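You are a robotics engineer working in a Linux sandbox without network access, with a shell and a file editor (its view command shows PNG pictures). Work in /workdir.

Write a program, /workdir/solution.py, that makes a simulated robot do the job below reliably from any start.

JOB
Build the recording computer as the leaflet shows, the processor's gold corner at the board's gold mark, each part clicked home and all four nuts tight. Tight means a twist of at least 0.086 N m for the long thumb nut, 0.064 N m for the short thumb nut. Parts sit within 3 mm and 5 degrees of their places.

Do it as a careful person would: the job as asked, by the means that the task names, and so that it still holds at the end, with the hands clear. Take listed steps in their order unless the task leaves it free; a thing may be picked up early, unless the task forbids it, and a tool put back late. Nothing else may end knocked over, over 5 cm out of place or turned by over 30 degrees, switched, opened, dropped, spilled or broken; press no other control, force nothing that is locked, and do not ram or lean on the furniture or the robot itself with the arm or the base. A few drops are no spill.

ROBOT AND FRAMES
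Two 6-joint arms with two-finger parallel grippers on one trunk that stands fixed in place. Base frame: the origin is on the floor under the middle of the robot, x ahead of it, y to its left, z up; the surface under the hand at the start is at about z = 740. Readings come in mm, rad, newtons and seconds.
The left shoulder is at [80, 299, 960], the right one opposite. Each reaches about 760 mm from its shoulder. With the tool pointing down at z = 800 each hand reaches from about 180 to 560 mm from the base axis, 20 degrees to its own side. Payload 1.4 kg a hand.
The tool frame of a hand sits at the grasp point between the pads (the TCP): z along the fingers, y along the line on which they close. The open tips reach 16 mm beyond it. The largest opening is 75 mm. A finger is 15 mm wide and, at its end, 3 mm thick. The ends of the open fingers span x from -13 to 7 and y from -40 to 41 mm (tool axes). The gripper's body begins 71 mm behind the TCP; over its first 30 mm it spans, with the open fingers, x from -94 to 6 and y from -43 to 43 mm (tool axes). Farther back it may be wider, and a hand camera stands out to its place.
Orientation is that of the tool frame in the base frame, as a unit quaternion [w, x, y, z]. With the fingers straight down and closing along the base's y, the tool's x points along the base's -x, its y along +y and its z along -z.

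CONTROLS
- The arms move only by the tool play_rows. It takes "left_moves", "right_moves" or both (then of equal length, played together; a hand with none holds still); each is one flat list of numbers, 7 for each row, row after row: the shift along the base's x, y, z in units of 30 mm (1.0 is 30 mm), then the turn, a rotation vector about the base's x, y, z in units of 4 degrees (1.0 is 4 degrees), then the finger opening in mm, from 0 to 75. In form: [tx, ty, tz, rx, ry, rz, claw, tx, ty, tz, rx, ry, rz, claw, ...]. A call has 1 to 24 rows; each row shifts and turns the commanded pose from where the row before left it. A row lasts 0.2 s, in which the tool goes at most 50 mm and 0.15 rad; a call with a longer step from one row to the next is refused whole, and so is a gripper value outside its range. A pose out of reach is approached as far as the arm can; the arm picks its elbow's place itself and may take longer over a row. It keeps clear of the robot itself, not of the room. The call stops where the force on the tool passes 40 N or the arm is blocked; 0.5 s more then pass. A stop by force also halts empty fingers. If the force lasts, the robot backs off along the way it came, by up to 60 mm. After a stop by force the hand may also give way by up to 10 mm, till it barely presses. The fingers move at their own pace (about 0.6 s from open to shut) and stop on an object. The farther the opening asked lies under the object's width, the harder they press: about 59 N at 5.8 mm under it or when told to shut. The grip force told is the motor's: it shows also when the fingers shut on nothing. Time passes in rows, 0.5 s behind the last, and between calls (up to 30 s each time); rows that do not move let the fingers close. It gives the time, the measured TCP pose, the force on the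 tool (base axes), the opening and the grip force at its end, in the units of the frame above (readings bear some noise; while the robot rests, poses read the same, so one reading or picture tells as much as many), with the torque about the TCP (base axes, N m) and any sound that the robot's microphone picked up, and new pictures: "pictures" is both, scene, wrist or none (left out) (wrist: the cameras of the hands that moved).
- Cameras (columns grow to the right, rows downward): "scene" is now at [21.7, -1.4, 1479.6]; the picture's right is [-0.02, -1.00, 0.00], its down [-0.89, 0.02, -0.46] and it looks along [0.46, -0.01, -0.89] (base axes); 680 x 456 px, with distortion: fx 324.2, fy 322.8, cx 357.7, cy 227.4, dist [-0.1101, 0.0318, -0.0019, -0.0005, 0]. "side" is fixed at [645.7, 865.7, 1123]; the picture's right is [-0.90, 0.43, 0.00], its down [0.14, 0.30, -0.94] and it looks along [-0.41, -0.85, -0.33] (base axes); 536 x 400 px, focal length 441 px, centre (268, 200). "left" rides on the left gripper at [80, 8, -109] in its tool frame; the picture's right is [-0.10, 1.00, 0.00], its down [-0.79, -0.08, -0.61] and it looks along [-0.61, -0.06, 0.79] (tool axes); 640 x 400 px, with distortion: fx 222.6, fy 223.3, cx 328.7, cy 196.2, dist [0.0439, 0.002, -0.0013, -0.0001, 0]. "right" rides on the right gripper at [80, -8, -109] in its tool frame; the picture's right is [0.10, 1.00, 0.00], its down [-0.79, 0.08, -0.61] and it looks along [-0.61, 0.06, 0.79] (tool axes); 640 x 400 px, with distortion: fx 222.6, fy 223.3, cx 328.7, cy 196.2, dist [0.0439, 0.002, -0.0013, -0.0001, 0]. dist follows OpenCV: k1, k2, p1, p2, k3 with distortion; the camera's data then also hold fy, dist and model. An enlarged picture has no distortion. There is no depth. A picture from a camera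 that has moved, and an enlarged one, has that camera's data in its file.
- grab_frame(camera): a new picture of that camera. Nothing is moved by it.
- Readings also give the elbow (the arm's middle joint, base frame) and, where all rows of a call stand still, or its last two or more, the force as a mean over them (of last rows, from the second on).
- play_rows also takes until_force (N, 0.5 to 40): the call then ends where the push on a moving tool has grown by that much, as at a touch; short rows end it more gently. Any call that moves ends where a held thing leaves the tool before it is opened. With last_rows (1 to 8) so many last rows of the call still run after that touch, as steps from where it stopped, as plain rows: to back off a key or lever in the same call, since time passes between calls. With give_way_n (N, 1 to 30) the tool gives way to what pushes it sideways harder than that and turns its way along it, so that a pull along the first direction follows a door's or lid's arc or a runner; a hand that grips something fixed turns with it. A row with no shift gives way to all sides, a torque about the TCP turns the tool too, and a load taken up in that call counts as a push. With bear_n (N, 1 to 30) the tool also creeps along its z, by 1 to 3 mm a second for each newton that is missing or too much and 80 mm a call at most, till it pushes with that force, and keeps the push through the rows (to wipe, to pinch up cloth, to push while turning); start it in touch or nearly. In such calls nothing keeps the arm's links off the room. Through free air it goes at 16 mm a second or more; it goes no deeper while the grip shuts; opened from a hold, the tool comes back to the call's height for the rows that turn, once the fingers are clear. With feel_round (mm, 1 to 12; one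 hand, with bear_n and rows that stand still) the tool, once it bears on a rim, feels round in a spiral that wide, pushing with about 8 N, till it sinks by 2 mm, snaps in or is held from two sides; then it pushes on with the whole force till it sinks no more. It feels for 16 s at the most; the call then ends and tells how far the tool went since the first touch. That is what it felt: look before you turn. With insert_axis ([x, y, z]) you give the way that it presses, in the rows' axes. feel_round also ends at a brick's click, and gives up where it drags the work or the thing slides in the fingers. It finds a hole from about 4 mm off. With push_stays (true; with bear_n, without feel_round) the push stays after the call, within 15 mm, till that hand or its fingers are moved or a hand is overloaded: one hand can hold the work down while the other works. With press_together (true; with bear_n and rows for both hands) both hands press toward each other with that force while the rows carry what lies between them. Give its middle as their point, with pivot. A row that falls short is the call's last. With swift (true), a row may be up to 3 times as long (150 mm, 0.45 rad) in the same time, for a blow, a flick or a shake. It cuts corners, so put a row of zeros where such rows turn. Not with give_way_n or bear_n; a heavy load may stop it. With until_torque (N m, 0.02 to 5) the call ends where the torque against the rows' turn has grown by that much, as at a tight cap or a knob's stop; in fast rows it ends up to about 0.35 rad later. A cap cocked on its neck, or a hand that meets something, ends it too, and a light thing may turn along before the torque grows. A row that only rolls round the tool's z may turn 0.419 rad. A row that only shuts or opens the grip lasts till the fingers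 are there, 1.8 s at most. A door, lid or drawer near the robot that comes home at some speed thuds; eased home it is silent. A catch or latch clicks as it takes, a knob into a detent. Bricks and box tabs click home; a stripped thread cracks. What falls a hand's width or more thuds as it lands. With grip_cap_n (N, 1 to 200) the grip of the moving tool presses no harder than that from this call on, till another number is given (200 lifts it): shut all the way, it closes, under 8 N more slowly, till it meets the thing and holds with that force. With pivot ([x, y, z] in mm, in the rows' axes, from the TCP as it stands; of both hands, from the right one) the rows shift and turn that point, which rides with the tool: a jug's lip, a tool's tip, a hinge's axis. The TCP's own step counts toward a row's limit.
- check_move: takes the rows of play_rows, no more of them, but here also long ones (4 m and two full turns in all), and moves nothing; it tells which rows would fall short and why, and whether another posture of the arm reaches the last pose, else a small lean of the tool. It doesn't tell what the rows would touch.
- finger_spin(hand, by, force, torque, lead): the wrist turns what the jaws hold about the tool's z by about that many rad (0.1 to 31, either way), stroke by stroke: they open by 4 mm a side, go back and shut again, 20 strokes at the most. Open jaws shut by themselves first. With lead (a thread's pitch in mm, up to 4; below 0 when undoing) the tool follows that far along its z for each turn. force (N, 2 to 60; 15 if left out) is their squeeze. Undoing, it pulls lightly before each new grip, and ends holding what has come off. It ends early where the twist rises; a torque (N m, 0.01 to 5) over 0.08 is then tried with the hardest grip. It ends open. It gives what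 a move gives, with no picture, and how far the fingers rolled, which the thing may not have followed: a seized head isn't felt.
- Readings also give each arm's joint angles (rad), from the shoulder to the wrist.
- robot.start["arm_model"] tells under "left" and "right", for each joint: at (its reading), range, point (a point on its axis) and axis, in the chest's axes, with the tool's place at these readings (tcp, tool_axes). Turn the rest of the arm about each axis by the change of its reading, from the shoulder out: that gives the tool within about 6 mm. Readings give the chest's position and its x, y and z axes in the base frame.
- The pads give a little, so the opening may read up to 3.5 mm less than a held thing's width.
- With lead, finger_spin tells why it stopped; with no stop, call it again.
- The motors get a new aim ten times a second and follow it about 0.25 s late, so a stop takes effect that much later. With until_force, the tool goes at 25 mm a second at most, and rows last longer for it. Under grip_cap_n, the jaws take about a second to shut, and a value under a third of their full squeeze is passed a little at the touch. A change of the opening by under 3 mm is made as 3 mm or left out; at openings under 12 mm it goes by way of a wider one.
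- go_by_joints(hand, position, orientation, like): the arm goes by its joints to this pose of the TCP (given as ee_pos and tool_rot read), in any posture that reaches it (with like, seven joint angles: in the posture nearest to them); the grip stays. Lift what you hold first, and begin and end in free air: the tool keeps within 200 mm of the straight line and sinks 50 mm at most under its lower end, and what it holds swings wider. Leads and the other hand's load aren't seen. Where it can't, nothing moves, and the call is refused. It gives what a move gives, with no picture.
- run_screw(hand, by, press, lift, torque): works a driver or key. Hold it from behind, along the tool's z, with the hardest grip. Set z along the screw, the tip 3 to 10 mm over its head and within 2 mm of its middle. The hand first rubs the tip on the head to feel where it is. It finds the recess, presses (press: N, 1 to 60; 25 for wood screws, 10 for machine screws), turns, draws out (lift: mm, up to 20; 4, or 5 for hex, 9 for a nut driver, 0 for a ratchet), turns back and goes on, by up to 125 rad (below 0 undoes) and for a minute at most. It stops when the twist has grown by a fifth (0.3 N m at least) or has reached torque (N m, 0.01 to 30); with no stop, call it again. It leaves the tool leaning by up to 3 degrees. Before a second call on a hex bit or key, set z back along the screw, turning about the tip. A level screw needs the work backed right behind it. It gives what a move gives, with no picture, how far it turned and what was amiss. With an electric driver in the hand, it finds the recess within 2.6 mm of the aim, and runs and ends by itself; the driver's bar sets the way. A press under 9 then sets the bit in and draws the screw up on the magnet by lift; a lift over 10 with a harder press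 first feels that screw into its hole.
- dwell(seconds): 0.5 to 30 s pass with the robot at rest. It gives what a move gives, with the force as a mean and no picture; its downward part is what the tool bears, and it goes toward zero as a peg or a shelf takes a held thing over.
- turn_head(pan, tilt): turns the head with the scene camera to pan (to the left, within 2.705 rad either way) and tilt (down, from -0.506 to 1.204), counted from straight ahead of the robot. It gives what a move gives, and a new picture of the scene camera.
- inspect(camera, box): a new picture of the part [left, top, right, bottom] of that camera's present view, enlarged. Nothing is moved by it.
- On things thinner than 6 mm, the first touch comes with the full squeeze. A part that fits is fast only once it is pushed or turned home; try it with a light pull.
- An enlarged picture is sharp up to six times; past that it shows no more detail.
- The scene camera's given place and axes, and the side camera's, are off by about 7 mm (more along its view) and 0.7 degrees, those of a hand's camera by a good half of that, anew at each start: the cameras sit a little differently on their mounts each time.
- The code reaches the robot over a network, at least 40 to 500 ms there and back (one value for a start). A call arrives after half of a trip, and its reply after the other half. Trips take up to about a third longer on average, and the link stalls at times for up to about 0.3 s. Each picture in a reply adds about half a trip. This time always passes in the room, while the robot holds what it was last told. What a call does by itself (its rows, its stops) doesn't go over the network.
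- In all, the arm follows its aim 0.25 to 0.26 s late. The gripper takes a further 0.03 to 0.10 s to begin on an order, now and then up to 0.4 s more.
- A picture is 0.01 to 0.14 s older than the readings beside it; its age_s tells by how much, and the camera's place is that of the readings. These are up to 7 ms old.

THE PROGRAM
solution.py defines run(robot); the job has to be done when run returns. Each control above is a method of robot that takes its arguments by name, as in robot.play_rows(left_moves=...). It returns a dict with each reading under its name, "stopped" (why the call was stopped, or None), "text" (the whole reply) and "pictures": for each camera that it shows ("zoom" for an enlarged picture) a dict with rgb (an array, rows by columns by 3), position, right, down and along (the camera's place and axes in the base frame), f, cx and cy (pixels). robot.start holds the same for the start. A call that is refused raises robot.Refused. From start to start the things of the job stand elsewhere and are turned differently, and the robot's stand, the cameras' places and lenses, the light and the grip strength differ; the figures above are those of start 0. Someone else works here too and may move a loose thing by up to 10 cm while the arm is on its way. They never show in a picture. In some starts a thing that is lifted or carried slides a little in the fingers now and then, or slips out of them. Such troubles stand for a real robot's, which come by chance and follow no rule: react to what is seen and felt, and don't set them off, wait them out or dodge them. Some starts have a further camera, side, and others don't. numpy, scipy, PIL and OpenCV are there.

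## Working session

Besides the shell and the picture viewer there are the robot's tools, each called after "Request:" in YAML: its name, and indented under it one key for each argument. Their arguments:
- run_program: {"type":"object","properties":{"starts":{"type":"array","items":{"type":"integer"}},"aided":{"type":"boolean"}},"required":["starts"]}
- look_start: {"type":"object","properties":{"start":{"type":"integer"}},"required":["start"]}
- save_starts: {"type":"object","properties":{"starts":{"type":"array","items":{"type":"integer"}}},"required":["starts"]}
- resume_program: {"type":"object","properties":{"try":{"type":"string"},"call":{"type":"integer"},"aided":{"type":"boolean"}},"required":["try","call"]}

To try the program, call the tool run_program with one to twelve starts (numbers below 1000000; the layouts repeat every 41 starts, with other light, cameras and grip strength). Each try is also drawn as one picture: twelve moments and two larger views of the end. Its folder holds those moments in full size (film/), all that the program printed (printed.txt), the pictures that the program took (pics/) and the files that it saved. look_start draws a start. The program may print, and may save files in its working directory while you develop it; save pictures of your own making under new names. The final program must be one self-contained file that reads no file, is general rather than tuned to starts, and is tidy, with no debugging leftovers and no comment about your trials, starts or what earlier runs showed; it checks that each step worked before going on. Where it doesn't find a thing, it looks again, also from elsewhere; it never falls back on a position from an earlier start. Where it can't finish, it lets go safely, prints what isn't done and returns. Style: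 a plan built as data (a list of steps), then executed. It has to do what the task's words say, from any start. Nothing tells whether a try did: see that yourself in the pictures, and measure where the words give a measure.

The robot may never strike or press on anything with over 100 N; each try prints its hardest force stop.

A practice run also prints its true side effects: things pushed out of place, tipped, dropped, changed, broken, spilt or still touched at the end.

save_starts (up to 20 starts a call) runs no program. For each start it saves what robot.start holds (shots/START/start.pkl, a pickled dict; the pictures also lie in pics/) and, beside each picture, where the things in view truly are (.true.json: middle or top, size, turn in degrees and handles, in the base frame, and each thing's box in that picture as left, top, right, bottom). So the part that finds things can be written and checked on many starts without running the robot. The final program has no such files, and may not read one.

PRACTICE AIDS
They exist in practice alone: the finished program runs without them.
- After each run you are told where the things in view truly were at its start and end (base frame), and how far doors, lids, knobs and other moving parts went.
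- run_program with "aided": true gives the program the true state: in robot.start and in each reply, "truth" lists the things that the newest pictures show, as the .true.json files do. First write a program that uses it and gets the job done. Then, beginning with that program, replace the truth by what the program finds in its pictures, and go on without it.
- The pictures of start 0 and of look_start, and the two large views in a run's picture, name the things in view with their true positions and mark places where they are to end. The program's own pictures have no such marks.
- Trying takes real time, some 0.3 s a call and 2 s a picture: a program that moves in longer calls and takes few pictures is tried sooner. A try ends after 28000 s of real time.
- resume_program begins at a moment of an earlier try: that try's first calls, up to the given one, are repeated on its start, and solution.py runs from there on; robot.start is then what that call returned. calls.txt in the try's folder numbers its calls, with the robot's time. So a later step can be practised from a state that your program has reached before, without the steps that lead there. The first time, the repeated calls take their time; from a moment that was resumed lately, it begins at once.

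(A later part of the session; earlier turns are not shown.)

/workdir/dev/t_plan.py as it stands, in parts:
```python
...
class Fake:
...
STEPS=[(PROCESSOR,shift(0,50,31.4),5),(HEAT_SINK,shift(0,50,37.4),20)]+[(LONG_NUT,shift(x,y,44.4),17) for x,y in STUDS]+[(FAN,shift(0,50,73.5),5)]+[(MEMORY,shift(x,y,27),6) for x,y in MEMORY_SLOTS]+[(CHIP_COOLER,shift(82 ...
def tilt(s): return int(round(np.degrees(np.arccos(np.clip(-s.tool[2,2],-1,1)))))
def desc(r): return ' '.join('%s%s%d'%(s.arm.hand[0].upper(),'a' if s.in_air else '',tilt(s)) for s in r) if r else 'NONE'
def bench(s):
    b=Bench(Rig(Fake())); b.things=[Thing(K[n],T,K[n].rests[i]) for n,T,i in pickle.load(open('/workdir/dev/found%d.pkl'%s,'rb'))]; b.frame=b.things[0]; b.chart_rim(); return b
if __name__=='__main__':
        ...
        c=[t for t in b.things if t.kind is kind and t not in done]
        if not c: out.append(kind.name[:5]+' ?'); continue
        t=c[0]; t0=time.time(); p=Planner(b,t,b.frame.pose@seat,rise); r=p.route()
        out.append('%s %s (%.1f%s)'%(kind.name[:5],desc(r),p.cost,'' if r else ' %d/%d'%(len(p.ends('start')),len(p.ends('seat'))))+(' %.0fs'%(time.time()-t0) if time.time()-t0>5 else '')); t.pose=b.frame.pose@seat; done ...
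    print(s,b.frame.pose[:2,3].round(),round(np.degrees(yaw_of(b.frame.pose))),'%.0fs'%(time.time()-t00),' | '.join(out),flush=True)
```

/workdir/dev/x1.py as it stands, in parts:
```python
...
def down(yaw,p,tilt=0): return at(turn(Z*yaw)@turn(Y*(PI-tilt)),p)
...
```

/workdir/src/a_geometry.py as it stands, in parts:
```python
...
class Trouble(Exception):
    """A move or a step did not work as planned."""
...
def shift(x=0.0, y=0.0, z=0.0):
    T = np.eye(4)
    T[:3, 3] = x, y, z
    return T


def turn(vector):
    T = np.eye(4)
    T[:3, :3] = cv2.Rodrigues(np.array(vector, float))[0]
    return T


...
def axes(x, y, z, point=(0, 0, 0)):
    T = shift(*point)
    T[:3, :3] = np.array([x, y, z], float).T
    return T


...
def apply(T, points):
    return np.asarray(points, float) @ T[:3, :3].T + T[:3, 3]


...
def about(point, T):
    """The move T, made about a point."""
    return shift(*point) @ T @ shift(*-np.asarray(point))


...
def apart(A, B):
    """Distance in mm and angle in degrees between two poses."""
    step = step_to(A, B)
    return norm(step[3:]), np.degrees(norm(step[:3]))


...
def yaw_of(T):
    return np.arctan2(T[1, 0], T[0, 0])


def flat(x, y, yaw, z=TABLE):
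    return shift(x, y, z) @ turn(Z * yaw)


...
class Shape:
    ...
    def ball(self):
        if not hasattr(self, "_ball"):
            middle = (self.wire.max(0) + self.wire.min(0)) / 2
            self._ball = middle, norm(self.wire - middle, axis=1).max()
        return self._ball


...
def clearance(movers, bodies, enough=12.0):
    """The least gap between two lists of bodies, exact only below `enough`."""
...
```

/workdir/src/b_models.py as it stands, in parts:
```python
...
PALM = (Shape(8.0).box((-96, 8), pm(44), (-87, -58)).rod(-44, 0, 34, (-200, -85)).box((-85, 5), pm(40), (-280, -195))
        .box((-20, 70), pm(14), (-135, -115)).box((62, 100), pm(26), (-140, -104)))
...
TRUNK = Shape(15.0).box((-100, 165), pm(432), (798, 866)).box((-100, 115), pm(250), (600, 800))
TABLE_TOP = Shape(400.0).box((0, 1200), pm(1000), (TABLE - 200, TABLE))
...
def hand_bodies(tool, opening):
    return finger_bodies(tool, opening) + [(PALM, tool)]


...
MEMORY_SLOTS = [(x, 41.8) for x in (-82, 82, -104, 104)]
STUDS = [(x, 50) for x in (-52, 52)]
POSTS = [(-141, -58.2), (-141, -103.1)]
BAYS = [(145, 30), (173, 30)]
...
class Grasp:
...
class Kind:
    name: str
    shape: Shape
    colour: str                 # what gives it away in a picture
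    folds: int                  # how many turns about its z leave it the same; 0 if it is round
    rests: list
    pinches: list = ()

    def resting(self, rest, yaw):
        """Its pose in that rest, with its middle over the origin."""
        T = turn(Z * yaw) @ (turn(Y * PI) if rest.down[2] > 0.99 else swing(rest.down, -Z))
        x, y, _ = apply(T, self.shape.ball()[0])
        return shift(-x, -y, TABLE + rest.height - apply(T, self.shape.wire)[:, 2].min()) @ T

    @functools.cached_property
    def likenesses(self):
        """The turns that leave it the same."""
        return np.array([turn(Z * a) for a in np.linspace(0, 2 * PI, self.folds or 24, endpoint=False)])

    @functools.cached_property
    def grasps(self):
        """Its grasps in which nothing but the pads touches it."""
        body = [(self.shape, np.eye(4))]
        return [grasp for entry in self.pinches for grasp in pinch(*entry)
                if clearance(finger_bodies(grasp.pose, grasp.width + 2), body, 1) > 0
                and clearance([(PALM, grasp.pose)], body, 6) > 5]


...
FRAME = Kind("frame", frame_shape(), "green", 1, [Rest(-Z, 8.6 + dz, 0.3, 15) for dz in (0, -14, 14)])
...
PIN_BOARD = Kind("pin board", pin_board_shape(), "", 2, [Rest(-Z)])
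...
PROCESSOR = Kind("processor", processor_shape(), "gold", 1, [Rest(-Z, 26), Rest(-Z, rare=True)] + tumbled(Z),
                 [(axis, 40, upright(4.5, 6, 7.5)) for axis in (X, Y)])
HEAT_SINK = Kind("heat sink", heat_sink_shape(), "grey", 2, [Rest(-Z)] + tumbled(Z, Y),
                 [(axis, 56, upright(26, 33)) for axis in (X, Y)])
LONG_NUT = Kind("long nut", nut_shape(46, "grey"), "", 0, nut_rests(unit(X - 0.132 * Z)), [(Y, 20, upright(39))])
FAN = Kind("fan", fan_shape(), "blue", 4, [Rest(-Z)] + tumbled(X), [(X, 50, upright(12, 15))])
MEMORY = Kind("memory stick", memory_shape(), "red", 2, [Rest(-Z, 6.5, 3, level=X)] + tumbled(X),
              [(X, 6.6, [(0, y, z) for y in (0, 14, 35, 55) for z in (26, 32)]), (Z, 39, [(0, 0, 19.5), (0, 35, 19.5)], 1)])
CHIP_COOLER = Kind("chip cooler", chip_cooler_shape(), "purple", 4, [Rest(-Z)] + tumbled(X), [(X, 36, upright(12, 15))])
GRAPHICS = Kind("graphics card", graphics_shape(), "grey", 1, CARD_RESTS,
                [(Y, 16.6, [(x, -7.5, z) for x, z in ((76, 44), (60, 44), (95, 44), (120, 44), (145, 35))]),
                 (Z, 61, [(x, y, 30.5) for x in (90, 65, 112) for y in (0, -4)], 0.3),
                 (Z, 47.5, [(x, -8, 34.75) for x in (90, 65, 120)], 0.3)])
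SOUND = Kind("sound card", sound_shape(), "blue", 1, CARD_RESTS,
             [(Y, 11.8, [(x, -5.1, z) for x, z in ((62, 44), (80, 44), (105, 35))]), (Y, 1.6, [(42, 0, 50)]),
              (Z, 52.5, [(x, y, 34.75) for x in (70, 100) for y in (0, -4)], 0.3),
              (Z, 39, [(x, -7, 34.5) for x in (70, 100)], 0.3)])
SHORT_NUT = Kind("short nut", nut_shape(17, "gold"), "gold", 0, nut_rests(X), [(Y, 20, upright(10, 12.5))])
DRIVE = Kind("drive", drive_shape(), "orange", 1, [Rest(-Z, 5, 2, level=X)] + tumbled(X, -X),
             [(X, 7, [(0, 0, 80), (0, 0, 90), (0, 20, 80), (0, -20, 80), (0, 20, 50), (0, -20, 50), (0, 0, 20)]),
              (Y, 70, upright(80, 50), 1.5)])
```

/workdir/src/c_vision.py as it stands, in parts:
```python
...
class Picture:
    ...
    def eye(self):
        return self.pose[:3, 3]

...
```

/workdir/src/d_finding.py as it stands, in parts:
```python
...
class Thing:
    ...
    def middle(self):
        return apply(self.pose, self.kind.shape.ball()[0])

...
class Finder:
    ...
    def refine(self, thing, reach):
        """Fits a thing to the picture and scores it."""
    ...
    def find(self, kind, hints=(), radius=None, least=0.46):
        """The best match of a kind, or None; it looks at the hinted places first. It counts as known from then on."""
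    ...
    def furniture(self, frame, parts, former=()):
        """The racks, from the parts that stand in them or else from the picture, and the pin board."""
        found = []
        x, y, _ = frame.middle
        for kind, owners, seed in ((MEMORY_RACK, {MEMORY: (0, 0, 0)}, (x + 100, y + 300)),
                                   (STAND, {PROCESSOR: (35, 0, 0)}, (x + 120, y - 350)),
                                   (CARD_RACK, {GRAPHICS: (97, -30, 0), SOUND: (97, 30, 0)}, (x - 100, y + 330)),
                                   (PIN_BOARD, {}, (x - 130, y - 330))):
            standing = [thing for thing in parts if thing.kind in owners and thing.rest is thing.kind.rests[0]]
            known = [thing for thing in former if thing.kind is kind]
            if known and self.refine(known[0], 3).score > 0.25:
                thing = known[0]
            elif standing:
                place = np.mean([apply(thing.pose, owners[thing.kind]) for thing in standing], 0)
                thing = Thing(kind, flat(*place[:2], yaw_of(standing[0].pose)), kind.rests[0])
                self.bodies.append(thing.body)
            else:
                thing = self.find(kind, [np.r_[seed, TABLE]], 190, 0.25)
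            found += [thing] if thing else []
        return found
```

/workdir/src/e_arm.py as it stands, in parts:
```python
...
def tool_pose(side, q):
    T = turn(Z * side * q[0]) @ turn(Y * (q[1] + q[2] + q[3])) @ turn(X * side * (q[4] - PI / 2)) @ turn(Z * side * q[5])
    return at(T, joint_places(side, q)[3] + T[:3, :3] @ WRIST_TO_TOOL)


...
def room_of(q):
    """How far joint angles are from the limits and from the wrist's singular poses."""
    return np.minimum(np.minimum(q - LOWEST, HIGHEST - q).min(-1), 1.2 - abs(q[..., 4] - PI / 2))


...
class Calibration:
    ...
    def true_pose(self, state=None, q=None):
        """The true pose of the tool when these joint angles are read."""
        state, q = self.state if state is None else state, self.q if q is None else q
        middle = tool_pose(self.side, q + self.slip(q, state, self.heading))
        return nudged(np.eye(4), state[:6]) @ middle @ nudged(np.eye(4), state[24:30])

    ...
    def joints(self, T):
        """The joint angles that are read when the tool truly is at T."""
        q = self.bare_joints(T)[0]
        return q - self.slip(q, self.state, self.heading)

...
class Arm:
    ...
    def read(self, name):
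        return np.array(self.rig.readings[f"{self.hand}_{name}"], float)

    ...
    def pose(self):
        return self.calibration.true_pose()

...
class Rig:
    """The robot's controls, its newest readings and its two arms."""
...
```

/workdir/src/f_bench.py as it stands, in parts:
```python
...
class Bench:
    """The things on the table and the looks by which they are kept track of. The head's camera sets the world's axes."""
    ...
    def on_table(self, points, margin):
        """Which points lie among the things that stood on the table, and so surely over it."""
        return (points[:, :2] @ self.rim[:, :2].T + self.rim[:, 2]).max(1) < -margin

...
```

```bash
cd /workdir; python - <<'E'
p='/workdir/src/d_finding.py'; s=open(p).read()
a=s.index("            standing = [thing for thing in parts if"); 
s=s[:a]+'''            standing = [thing for thing in parts if thing.kind in owners and thing.rest is thing.kind.rests[0]]
            thing = next((thing for thing in former if thing.kind is kind), None)
            if standing and not (thing and self.refine(thing, 2).score > 0.25):
                place = np.mean([apply(thing.pose, owners[thing.kind]) for thing in standing], 0)
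                thing = Thing(kind, flat(*place[:2], yaw_of(standing[0].pose)), kind.rests[0])
            elif not standing:
                thing = self.find(kind, [thing.middle if thing else np.r_[seed, TABLE]], 120 if thing else 190, 0.25) or thing
            found += [thing] if thing else []
        return found
'''
open(p,'w').write(s)
E
cat > src/g_planning.py <<'E'
from f_bench import *

HOVER = 30.0        # mm between a grasp and the pose from which it is approached
ROOMY = 30.0        # mm that a travelling hand keeps from all things
SURROUNDINGS = [(TABLE_TOP, np.eye(4)), (TRUNK, np.eye(4))]
MEETING_PLACES = np.array([axes(*R.T, place) for place in ((360, 0, 960), (430, 0, 940))
                           for R in Rotation.random(1500, random_state=0).as_matrix()])


# ---------------------------------------------------------------- planning who takes a part how

def opening_for(grasp, gap=4.0):
    return min(75.0, grasp.width + 2 * gap)


@dataclass(eq=False)
class Stance:
    """An arm with a grasp on a part that is in some place."""
    arm: Arm
    grasp: Grasp
    place: np.ndarray           # the part's pose
    likeness: np.ndarray        # the turn of the part in which the grasp is meant
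    cost: float = 0.0
    in_air: bool = False

    @property
    def tool(self):
        return self.place @ self.likeness @ self.grasp.pose

    def away(self, mm):
        """The move by which the tool backs off on the way by which it comes and goes."""
        return shift(*mm * (-self.tool[:3, 2] if self.in_air else Z))


class Planner:
    """Finds stances that bring a part to its seat: take, put, and in between set down and take again, or hand over."""

    def __init__(self, bench, thing, seat, rise, spoiled=()):
        self.bench = bench
        self.thing = thing
        self.kind = thing.kind
        self.rise = rise
        self.spoiled = spoiled
        self.obstacles = SURROUNDINGS + [other.body for other in bench.things if other is not thing and not (
            other.kind is PIN_BOARD and clearance([thing.body], [other.body], 0) < -4)]
        self.holds = list(itertools.product(bench.rig.arms, self.kind.grasps))
        self.places = {"start": thing.pose[None], "seat": seat[None], "air": MEETING_PLACES, "table": self.spots()}
        self.costs = functools.cache(self.costs)
        self.checked = functools.cache(self.checked)
        self.link = functools.cache(self.link)

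    def spots(self):
        """Poses in which the part may be set down, well within what surely is table."""
        rests = [rest for rest in self.kind.rests if rest.height == 0 and self.kind not in (MEMORY, DRIVE)
                 and (self.kind.folds == 0 or rest.down[2] < -0.99 or self.kind in (GRAPHICS, SOUND) and not rest.rare)]
        grid = np.array(list(itertools.product(np.arange(220, 600, 20), np.arange(-460, 461, 20), [TABLE + 8])))
        free = np.min([(apply(inv(T), grid) @ planes[:, :3].T + planes[:, 3]).max(1)
                       for shape, T in self.bench.bodies(self.thing) for planes, _, _ in shape.solids], 0)
        good = self.bench.on_table(grid, 10) & (free > self.kind.shape.ball()[1] + 18)
        chosen = set()
        for aim in ((330, -330), (330, 330), (260, 0), (300, -150), (300, 150), (420, -250), (420, 250), (430, -400)):
            fault = norm(grid[good, :2] - aim, axis=1) - 2 * np.minimum(free[good], 90)
            chosen |= {tuple(grid[good][fault.argmin(), :2])} if good.any() else set()
        poses = [shift(*spot) @ self.kind.resting(rest, yaw) for spot in sorted(chosen) for rest in rests
                 for yaw in rad(np.arange(0, 360 / ((self.kind.folds or 360) if abs(rest.down[2]) > 0.99 else 1), 30))]
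        return np.array(poses).reshape(-1, 4, 4)

    def costs(self, hold, where):
        """What a hold costs in each place and likeness, going by reach and tilt alone."""
        arm, grasp = hold
        tools = self.places[where][:, None] @ (self.kind.likenesses[:1 if where == "air" else None] @ grasp.pose)
        room = arm.calibration.room(tools)
        if where == "air":
            room = np.minimum(room, arm.calibration.room(tools @ shift(z=-1.5 * HOVER)))
            cost = 3 * np.maximum(0.5 - room, 0) + np.maximum(tools[..., 2, 2], 0)
        else:
            room = np.minimum(room, arm.calibration.room(shift(z=HOVER + self.rise * (where == "seat")) @ tools) + 0.02)
            tilt = np.arccos(np.clip(-tools[..., 2, 2], -1, 1))
            cost = 4 * np.maximum(0.2 - room, 0) + (2.0 if where == "seat" else 0.7) * tilt ** 2
            cost += 3 * abs(tools[..., 2, 1]) * (self.kind.folds == 0)
            low = np.min([apply_all(tools, point)[..., 2] for point in HAND_CORNERS], 0)
            room = np.where((tilt > 1.6) | (low < TABLE + 4), 0, room)
        return np.where(room > 0.04, cost, np.inf)

    def tightness(self, stance, rise=0.0):
        """What the tight spots of a stance cost; infinite if the hand would touch something."""
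        least = np.inf
        for mm in (0, 0.5 * HOVER, HOVER + rise):
            bodies = stance.arm.bodies(stance.away(mm) @ stance.tool, opening_for(stance.grasp, 3))
            least = min(least, clearance(bodies[:2], self.obstacles, 5) + (0.8 if mm == 0 else 0))
            least = min(least, clearance(bodies[2:], self.obstacles, 10) - 5) if least >= 1 else least
            if least < 1 or stance.in_air and clearance(bodies + [(self.kind.shape, stance.place)], self.obstacles, 30) < 30:
                return np.inf
        return 1.5 / least - 0.3

    def checked(self, hold, where, place, likeness):
        """The stance with all its costs, or None if it would touch something."""
        stance = Stance(*hold, self.places[where][place], self.kind.likenesses[likeness], in_air=where == "air")
        stance.cost = self.costs(hold, where)[place, likeness] + self.tightness(stance, self.rise * (where == "seat"))
        stance.cost += sum(3.0 for arm, T in self.spoiled if arm is stance.arm and max(apart(T, stance.tool)) < 12)
        return stance if stance.cost < np.inf else None

    def ends(self, where, holds):
        """The best stance of each hold at the start or the seat, cheapest first."""
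        best = []
        for hold in holds:
            costs, stances = self.costs(hold, where)[0], []
            for likeness in np.argsort(costs)[:np.isfinite(costs).sum()]:
                if all(stance.cost > costs[likeness] + 0.1 for stance in stances):
                    stances += filter(None, [self.checked(hold, where, 0, likeness)])
            best += sorted(stances, key=lambda stance: stance.cost)[:1]
        return sorted(best, key=lambda stance: stance.cost + stance.grasp.cost)

    def set_down(self, giver, taker):
        """Stances in which one hold sets the part down and another takes it."""
        costs = [self.costs(hold, "table") for hold in (giver, taker)]
        total = costs[0].min(1, initial=np.inf) + costs[1].min(1, initial=np.inf)
        for place in np.argsort(total)[:min(8, np.isfinite(total).sum())]:
            pair = [next(filter(None, (self.checked(hold, "table", place, likeness)
                                       for likeness in np.argsort(cost[place])[:4] if cost[place, likeness] < np.inf)), None)
                    for hold, cost in zip((giver, taker), costs)]
            if all(pair):
                return 2.0 + pair[0].cost + pair[1].cost, pair

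    @functools.cache
    def tipped(self, hold):
        """A short nut may be let go tipped a little, and falls into its rest; so a hold may pass for these."""
        arm, grasp = hold
        turns = [about((0, 0, 12), turn(Y * rad(angle))) for angle in (-15, 15) if self.kind is SHORT_NUT]
        return [(arm, Grasp(grasp.pose @ T, grasp.width, grasp.cost)) for T in turns]

    def hand_over(self, giver, taker):
        """Stances in which one hand passes the part to the other."""
        options = []
        for likeness in self.kind.likenesses[::1 if self.kind.folds else 3]:
            hold = taker[0], Grasp(likeness @ taker[1].pose, taker[1].width, 0)
            hands = [hand_bodies(grasp.pose, opening_for(grasp, 6)) for _, grasp in (giver, hold)]
            gap = clearance([hands[0][2]], hands[1], 32) / 4
            gap = min(gap, clearance([hands[1][2]], hands[0][:2], 32) / 4) if gap > 3 else gap
            gap = min(gap, clearance(hands[0][:2], hands[1][:2], 8)) if gap > 3 else gap
            if gap > 3:
                total = (self.costs(giver, "air") + self.costs(hold, "air"))[:, 0]
                for place in np.argsort(total)[:min(3, np.isfinite(total).sum())]:
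                    pair = [self.checked(one, "air", place, 0) for one in (giver, hold)]
                    if all(pair) and clearance(*(s.arm.bodies(s.tool, 20)[2:] for s in pair), 20) > 12:
                        pair[1] = Stance(*taker, pair[1].place, likeness, pair[1].cost, True)
                        options.append((2.5 + 8 / gap + pair[0].cost + pair[1].cost, pair))
                        break
        return min(options, key=lambda option: option[0], default=None)

    def link(self, giver, taker):
        """The cheapest way, and its cost, for the part to pass from one hold to another."""
        options = [self.set_down(giver, taker)]
        options += [] if options[0] else [self.set_down(hold, taker) for hold in self.tipped(giver)]
        options += [self.hand_over(giver, taker)] if giver[0] is not taker[0] and self.kind is not SHORT_NUT else []
        return min(filter(None, options), key=lambda option: option[0], default=None)

    def route(self, holder=None):
        """The cost and the stances, in pairs for taking the part and for putting it; no stances if there is no way."""
        if holder:
            hold = holder, Grasp(inv(holder.hold), holder.width + 1, 0)
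            firsts, lasts = [Stance(*hold, self.thing.pose, np.eye(4))], self.ends("seat", self.holds + [hold])
        else:
            firsts, lasts = self.ends("start", self.holds), self.ends("seat", self.holds)
        pairs = [(a.cost + a.grasp.cost + b.cost + 2 * b.grasp.cost, a, b) for a in firsts for b in lasts]
        pairs.sort(key=lambda entry: entry[0])
        cost, best = min(((cost, [a, b]) for cost, a, b in pairs if (a.arm, a.grasp) == (b.arm, b.grasp)),
                         key=lambda entry: entry[0], default=(np.inf, None))
        for count, (ends, a, b) in enumerate(pairs):
            if ends + 2.5 > cost or count > (300 if best else 1500):
                break
            link = self.link((a.arm, a.grasp), (b.arm, b.grasp))
            if link and ends + link[0] < cost:
                cost, best = ends + link[0], [a, *link[1], b]
        order = np.random.default_rng(0).random(len(self.holds)) + [grasp.cost for _, grasp in self.holds]
        for (ends, a, b), k in itertools.product(pairs[:1] + pairs[1:60:12], np.argsort(order)):
            if ends + 7 > cost:
                break
            one = self.link((a.arm, a.grasp), self.holds[k])
            two = one and ends + one[0] + 3 < cost and self.link(self.holds[k], (b.arm, b.grasp))
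            if two and ends + one[0] + two[0] < cost:
                cost, best = ends + one[0] + two[0], [a, *one[1], *two[1], b]
        return cost, best

    def stroke(self):
        """The stance from which a seated nut is best turned clockwise, and through what angle; None if there is none."""
        def longest(good):
            runs = [next(n for n in range(15) if n == 14 or not good((first - n) % 24)) for first in range(24)]
            return max(runs), int(np.argmax(runs))

        def worth(hold, run):
            return run - 3 * self.costs(hold, "seat")[0].min() - 10 * hold[1].cost - 5 * any(
                arm is hold[0] for arm, _ in self.spoiled)

        bounds = {hold: longest(lambda k: self.costs(hold, "seat")[0, k] < np.inf)[0] for hold in self.holds}
        best = -np.inf, None
        for hold in sorted((hold for hold in bounds if bounds[hold] > 2), key=lambda hold: -worth(hold, bounds[hold])):
            if worth(hold, bounds[hold]) > best[0]:
                run, first = longest(lambda k: self.costs(hold, "seat")[0, k] < np.inf and self.checked(hold, "seat", 0, k))
                if run > 2 and worth(hold, run) > best[0]:
                    best = worth(hold, run), (self.checked(hold, "seat", 0, first), rad(15) * (run - 1))
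        return best[1]


# ---------------------------------------------------------------- planning the way of an arm

def find_way(arm, target, obstacles):
    """Joint angles along a way to the target that keeps more clear of all things the farther it is from its ends."""
    calibration, rng = arm.calibration, np.random.default_rng(0)
    first, last = calibration.q, calibration.joints(target)

    def gap(T):
        movers = arm.bodies(T) + ([(arm.held.kind.shape, T @ arm.hold)] if arm.held else [])
        return min(clearance(movers, obstacles + SURROUNDINGS[1:], ROOMY), 0.4 * clearance(movers, SURROUNDINGS[:1], ROOMY / 0.4))

    ends = [(T, gap(T)) for T in (arm.pose, target)]

    def clear(q):
        T = calibration.true_pose(q=q)
        need = min(min(0.7 * room, room) - 0.5 + 0.2 * norm(T[:3, 3] - end[:3, 3]) for end, room in ends)
        return gap(T) >= min(need, ROOMY)

    def stretch(a, b):
        count = max(1, math.ceil((abs(b - a) @ (450, 450, 350, 250, 200, 120)) / 45))
        return [a + (b - a) * k / count for k in range(1, count + 1)]

    backed = [T for end, _ in ends for mm in (40, 90, 150) for T in (shift(z=mm) @ end, end @ shift(z=-mm))]
    nodes = [first, last] + [calibration.joints(T) for T in backed if calibration.room(T) > 0.03]
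    for width in (0.15, 0.3, 0.5, 0.7):
        nodes += [first + (last - first) * rng.random() + width * (rng.normal(size=6) - (0, 1, 0, 0, 0, 0)) for _ in range(30)]
        nodes[2:] = [q for q in nodes[2:] if room_of(q) > 0.03 and q[2] > 0.45 and tool_pose(arm.side, q)[0, 3] > 170 and clear(q)]
        lengths = norm((np.array(nodes)[:, None] - nodes) * (3, 3, 2, 1, 1, 0.5), axis=2) + 0.2
        good = set()
        for _ in range(60):
            total, after = dijkstra(lengths, indices=1, return_predecessors=True)
            if np.isinf(total[0]):
                break
            chain = [0]
            while chain[-1] != 1:
                chain.append(after[chain[-1]])
            for a, b in zip(chain, chain[1:]):
                if (a, b) not in good and not all(clear(q) for q in stretch(nodes[a], nodes[b])[:-1]):
                    lengths[a, b] = lengths[b, a] = np.inf
                    break
                good.add((a, b))
            else:
                return [q for a, b in zip(chain, chain[1:]) for q in stretch(nodes[a], nodes[b])]
    raise Trouble(f"there is no clear way for the {arm.hand} arm")
E
python - <<'E'
p='/workdir/src/g_planning.py'; s=open(p).read()
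s=s.replace('''            low = np.min([apply_all(tools, point)[..., 2] for point in HAND_CORNERS], 0)
''','''            low = (tools[..., 2, :3] @ np.vstack(PALM.corners).T).min(-1) + tools[..., 2, 3]
''').replace("(low < TABLE + 4)","(low < TABLE + 6)")
s=s.replace('''        self.link = functools.cache(self.link)
''','''        self.tipped = functools.cache(self.tipped)
        self.link = functools.cache(self.link)
''').replace("    @functools.cache\n    def tipped","    def tipped")
open(p,'w').write(s)
p='/workdir/dev/t_plan.py'; s=open(p).read()
a=s.index("STEPS="); b=s.index("def tilt")
s=s[:a]+"STEPS=[(PROCESSOR,shift(0,50,31.4),3),(HEAT_SINK,shift(0,50,36.6),17)]+[(LONG_NUT,shift(x,y,43.3),14) for x,y in STUDS]+[(FAN,shift(0,50,73),5)]+[(MEMORY,shift(x,y,26.5),6) for x,y in MEMORY_SLOTS]+[(CHIP_COOLER,shift(82,-82,26.4),5),(GRAPHICS,shift(*POSTS[0],29),11),(SOUND,shift(*POSTS[1],29),11)]+[(SHORT_NUT,shift(x,y,92),10) for x,y in POSTS]+[(DRIVE,shift(x,y,13)@turn(Z*PI),20) for x,y in BAYS]\n"+s[b:]
s=s.replace("b=Bench(Rig(Fake()));","b=Bench(Rig(Fake()),[]);").replace("b.chart_rim();","b.rim=ConvexHull(np.vstack([t.middle[None] for t in b.things]+[apply(b.frame.pose,FRAME.shape.corners[0]*.9)])[:,:2]).equations;")
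s=s.replace("r=p.route()","cost,r=p.route()").replace("p.cost,","cost,").replace("len(p.ends('start')),len(p.ends('seat'))","len(p.ends('start',p.holds)),len(p.ends('seat',p.holds))")
s=s.replace("; done.append(t)\n","""; done.append(t)
        if kind.folds==0: k=Planner(b,t,t.pose,0).stroke(); out[-1]+=' tw '+('%s/%.0f'%(desc([k[0]]),np.degrees(k[1])) if k else 'NONE')
""").replace("kind.name[:5]","kind.name[:3]")
open(p,'w').write(s)
E
cd dev; (python t_find.py "[0,1,2,3,4,5,6]" sheet0 > /tmp/f0 2>&1;  python t_plan.py "[0,1,2,3,4,5,6]" > /tmp/p0 2>&1 ) & cd /workdir/dev; python t_find.py "[7,8,12,14,9,10,11]" sheet1 > /tmp/f1 2>&1; timeout 440 python t_plan.py "[7,8,12,14,9,10,11]" > /tmp/p1 2>&1; cat /tmp/f0 /tmp/f1 | grep -i 'err\|Trace'; cat /tmp/p0 /tmp/p1
```

```text
6 16 22 22s leaflet 0.50, long nut 0.50 ERR(14,78/84), memory rack 0.00, stand 0.00, card rack 0.00
0 [383.  60.] -89 40s pro R15 R15 R15 R15 (3.6) | hea R15 R15 (0.2) | lon L0 L0 (0.1) tw L0/195 | lon R0 R0 (0.0) tw L15/195 | fan R15 R15 (0.5) | mem L16 L15 (0.2) | mem L15 L15 (0.2) | mem L1 L0 (0.0) | mem L15 L15 (0.2) | chi R30 R30 (0.7) | gra L2 L0 (0.0) | sou L0 L0 (0.0) | sho R30 R30 (0.8) tw L0/195 | sho R30 R30 (0.8) tw L0/195 | dri R1 R0 (4.7) | dri R0 R0 (0.0)
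1 [466.  40.] -97 57s pro L45 L45 (2.9) | hea R45 R45 (1.7) | lon L15 L15 (0.2) tw L15/165 | lon R15 R15 (0.2) tw R30/135 | fan R30 R30 (1.1) | mem L15 L15 (0.2) | mem L30 L30 (0.7) | mem L15 L15 (0.2) | mem L30 L30 (0.7) | chi R45 R45 (1.7) | gra L1 La39 Ra57 Ra48 La70 L0 (8.2) 24s | sou L0 L0 (0.0) | sho L30 L30 (0.8) tw L0/195 | sho R30 R30 (1.0) tw L0/195 | dri R15 R15 (4.7) | dri R15 R15 (0.2)
2 [312. 148.] -94 44s pro R15 R15 (0.9) | hea R30 R30 (0.7) | lon L0 L0 (0.0) tw L0/195 | lon L0 L0 (0.0) tw L0/195 | fan R15 R15 (0.8) | mem L15 L15 (0.2) | mem L15 L15 (0.2) 5s | mem L15 L15 (0.2) | mem L15 L15 (0.2) 5s | chi R0 R0 (0.0) | gra L0 L0 (0.0) | sou L10 La45 Ra48 R30 (5.7) | sho L30 L30 (0.8) tw L0/195 | sho L15 L15 (0.4) tw L0/195 | dri R15 R15 (2.5) | dri R0 R0 (0.0)
3 [326. 134.] -4 45s pro R15 R15 (0.6) | hea R30 R30 (0.7) | lon R15 R15 (0.2) tw L0/195 | lon L0 L0 (0.0) tw L0/195 | fan R30 R30 (1.0) | mem L15 L15 (0.3) | mem L15 L15 (0.3) | mem L3 L0 (0.0) 5s | mem L3 L0 (0.0) | chi R0 R0 (0.2) | gra L2 L0 (0.0) | sou NONE (inf 0/27) | sho R0 R0 (0.0) tw L15/75 | sho ? | dri R45 R45 (1.7) | dri R60 R60 (3.0)
4 [401.  57.] 180 77s pro R0 R0 (0.3) | hea R0 R0 (0.0) | lon R0 R0 (0.0) tw L15/195 | lon R0 R0 (0.0) tw L0/195 | fan R15 R15 (0.4) | mem L15 L15 (0.2) | mem L16 L15 (0.2) 5s | mem L16 L15 (0.6) | mem L16 L15 (0.2) 5s | chi R15 R15 (0.2) | gra L1 La46 Ra66 R30 (8.9) 34s | sou L0 L0 (0.0) | sho R45 R45 (1.7) tw L30/135 | sho R15 R15 L15 L15 (2.3) tw L15/150 | dri R0 R0 (0.0) | dri R0 R0 (0.0)
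5 [400. 152.] 13 44s pro R15 R15 L0 L0 (2.6) | hea R45 R45 (1.7) | lon L0 L0 (0.0) tw L0/195 | lon L0 L0 (0.0) tw L0/195 | fan R45 R45 (2.0) | mem L4 L0 (0.4) 5s | mem L4 L0 (0.4) | mem L1 L0 (0.0) | mem L4 L0 (0.0) | chi L0 L0 (0.0) | gra L30 La86 Ra50 R30 (6.3) | sou L39 La42 Ra69 R30 (5.2) | sho R0 R0 (0.0) tw L0/195 | sho R0 R0 (0.0) tw L0/195 | dri R60 Ra31 La58 L15 (6.3) | dri R60 Ra31 La58 L15 (6.3)
7 [450.  94.] -4 95s pro R45 R45 (2.6) | hea R45 R45 (1.7) | lon L0 L0 (0.0) tw L0/195 | lon L0 L0 (0.0) tw L15/195 | fan R45 R45 (2.6) | mem L15 L15 (0.7) | mem L15 L15 (0.6) | mem L15 L15 (0.2) | mem L30 L30 (0.7) | chi R30 R30 (0.7) | gra L0 L0 (0.0) | sou NONE (inf 0/30) | sho R0 R0 (0.0) tw L0/195 | sho R15 R75 (3.6) tw L0/195 | dri R30 Ra47 La85 La88 Ra77 R75 (13.4) 34s | dri NONE (inf 32/2) 24s
8 [442. -33.] -87 44s pro NONE (inf 0/18) | hea R15 R15 (0.2) | lon R15 R15 (0.3) tw L15/165 | lon R0 R0 (0.0) tw R15/195 | fan R15 R15 (0.4) | mem L15 L15 (0.2) | mem L45 L45 (1.7) | mem L15 L15 (0.5) | mem L45 L45 (1.7) | chi R0 R0 (0.0) | gra L1 L0 (0.0) | sou L0 L0 (0.0) | sho R15 R15 (0.2) tw L0/195 | sho R45 R30 R45 R45 (5.7) tw L0/195 | dri R60 Ra50 La74 L60 (7.6) 9s | dri R30 R30 (0.7)
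12 [312. 100.] -99 38s pro NONE (inf 0/42) | hea R15 R15 (0.2) | lon L0 L0 (0.0) tw L0/195 | lon R0 R0 (0.0) tw L0/195 | fan R15 R15 (0.4) | mem L15 L15 (0.2) | mem L16 L15 (0.2) | mem L4 L0 (0.0) | mem L3 L0 (0.0) 5s | chi R0 R0 (0.0) | gra L1 L0 (0.0) | sou L12 La45 Ra45 R15 (5.1) | sho R30 R30 (1.0) tw L0/195 | sho ? | dri R0 R0 (4.7) | dri R15 R15 (0.2)
14 [509. 174.] -79 39s pro NONE (inf 0/14) | hea L45 L45 (2.9) | lon L30 L30 (0.7) tw L15/195 | lon L30 L30 (0.7) tw L30/120 | fan R0 R0 L15 L15 (2.3) | mem L16 L15 (0.2) | mem L30 L30 (0.7) | mem L15 L15 (0.3) | mem L30 L30 (0.7) | chi R15 R15 (0.6) | gra L45 L45 R45 Ra41 La60 L0 (7.2) 6s | sou L15 La73 Ra54 Ra62 La57 L15 (7.7) 8s | sho R1 R0 L45 L45 (3.9) tw L0/195 | sho L30 L30 (0.8) tw L0/195 | dri R75 Ra74 La54 L45 (6.7) | dri R45 R45 (1.7)
9 [409.   7.] -1 47s pro R30 R30 (1.4) | hea R15 R15 (0.2) | lon R0 R0 (0.0) tw L0/195 | lon R15 R15 (0.4) tw L15/195 | fan R15 R15 (0.4) | mem L3 L0 (0.4) | mem L15 L15 (0.7) | mem L3 L0 (0.0) 5s | mem L15 L15 (0.2) | chi R0 R0 (0.0) | gra L0 L0 (0.0) | sou L4 La29 Ra62 R15 (6.0) | sho R30 R45 R30 R60 (5.9) 5s tw L0/195 | sho R0 R0 (0.0) tw L0/195 | dri R60 R60 (3.0) | dri R60 R60 (3.3)
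10 [407.  47.] -88 57s pro R15 R15 (0.7) | hea R15 R15 (0.7) | lon L15 L15 (0.4) tw L0/195 | lon R0 R0 (0.0) tw L15/195 | fan R30 R30 (1.1) | mem L15 L15 (0.2) | mem L16 L15 (0.2) | mem L5 L0 (0.0) | mem L15 L15 (0.4) | chi R15 R15 (0.2) | gra L14 La42 Ra79 R15 (6.5) | sou L0 La51 Ra81 Ra57 La69 L0 (8.0) 19s | sho R30 R30 (0.8) tw L0/195 | sho R15 R15 (0.4) tw L0/195 | dri R0 R0 (0.0) | dri R1 R0 (0.0)
11 [339. -15.] -86 39s pro R0 R0 (0.3) | hea R0 R0 (0.0) | lon R0 R0 (0.0) tw L0/195 | lon R0 R0 (0.0) tw R0/195 | fan R0 R0 (0.1) | mem L15 L15 (0.2) | mem L15 L15 (0.2) | mem L3 L0 (0.0) | mem L15 L15 (0.7) | chi R15 R15 (0.2) | gra L1 L0 (0.0) | sou L0 L0 (0.0) | sho R0 R0 (0.0) tw L0/195 | sho ? | dri R0 R0 (4.5) | dri R0 R0 (0.0)
```

```bash
cd /workdir && ls && wc -l src/*.py dev/*.py
```

```text
ck
dev
pics
runs
shots
solution.py
src
start0
v
   248 src/a_geometry.py
   278 src/b_models.py
   445 src/c_vision.py
   154 src/d_finding.py
    20 src/devlog.py
   302 src/e_arm.py
   163 src/f_bench.py
   248 src/g_planning.py
    17 dev/ba.py
    42 dev/ba1.py
    75 dev/base.py
    55 dev/hook.py
    14 dev/lib.py
    35 dev/m_arm.py
    18 dev/m_board.py
    34 dev/m_board2.py
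    45 dev/m_finger.py
    12 dev/m_grip.py
    33 dev/m_parts.py
    29 dev/m_world.py
    55 dev/meas.py
    55 dev/meas_old.py
     6 dev/ov.py
    16 dev/sheet.py
    20 dev/survey_script.py
    10 dev/t1.py
    21 dev/t_find.py
    15 dev/t_loc.py
    21 dev/t_plan.py
    15 dev/x1.py
   113 dev/x2.py
  2614 total
```

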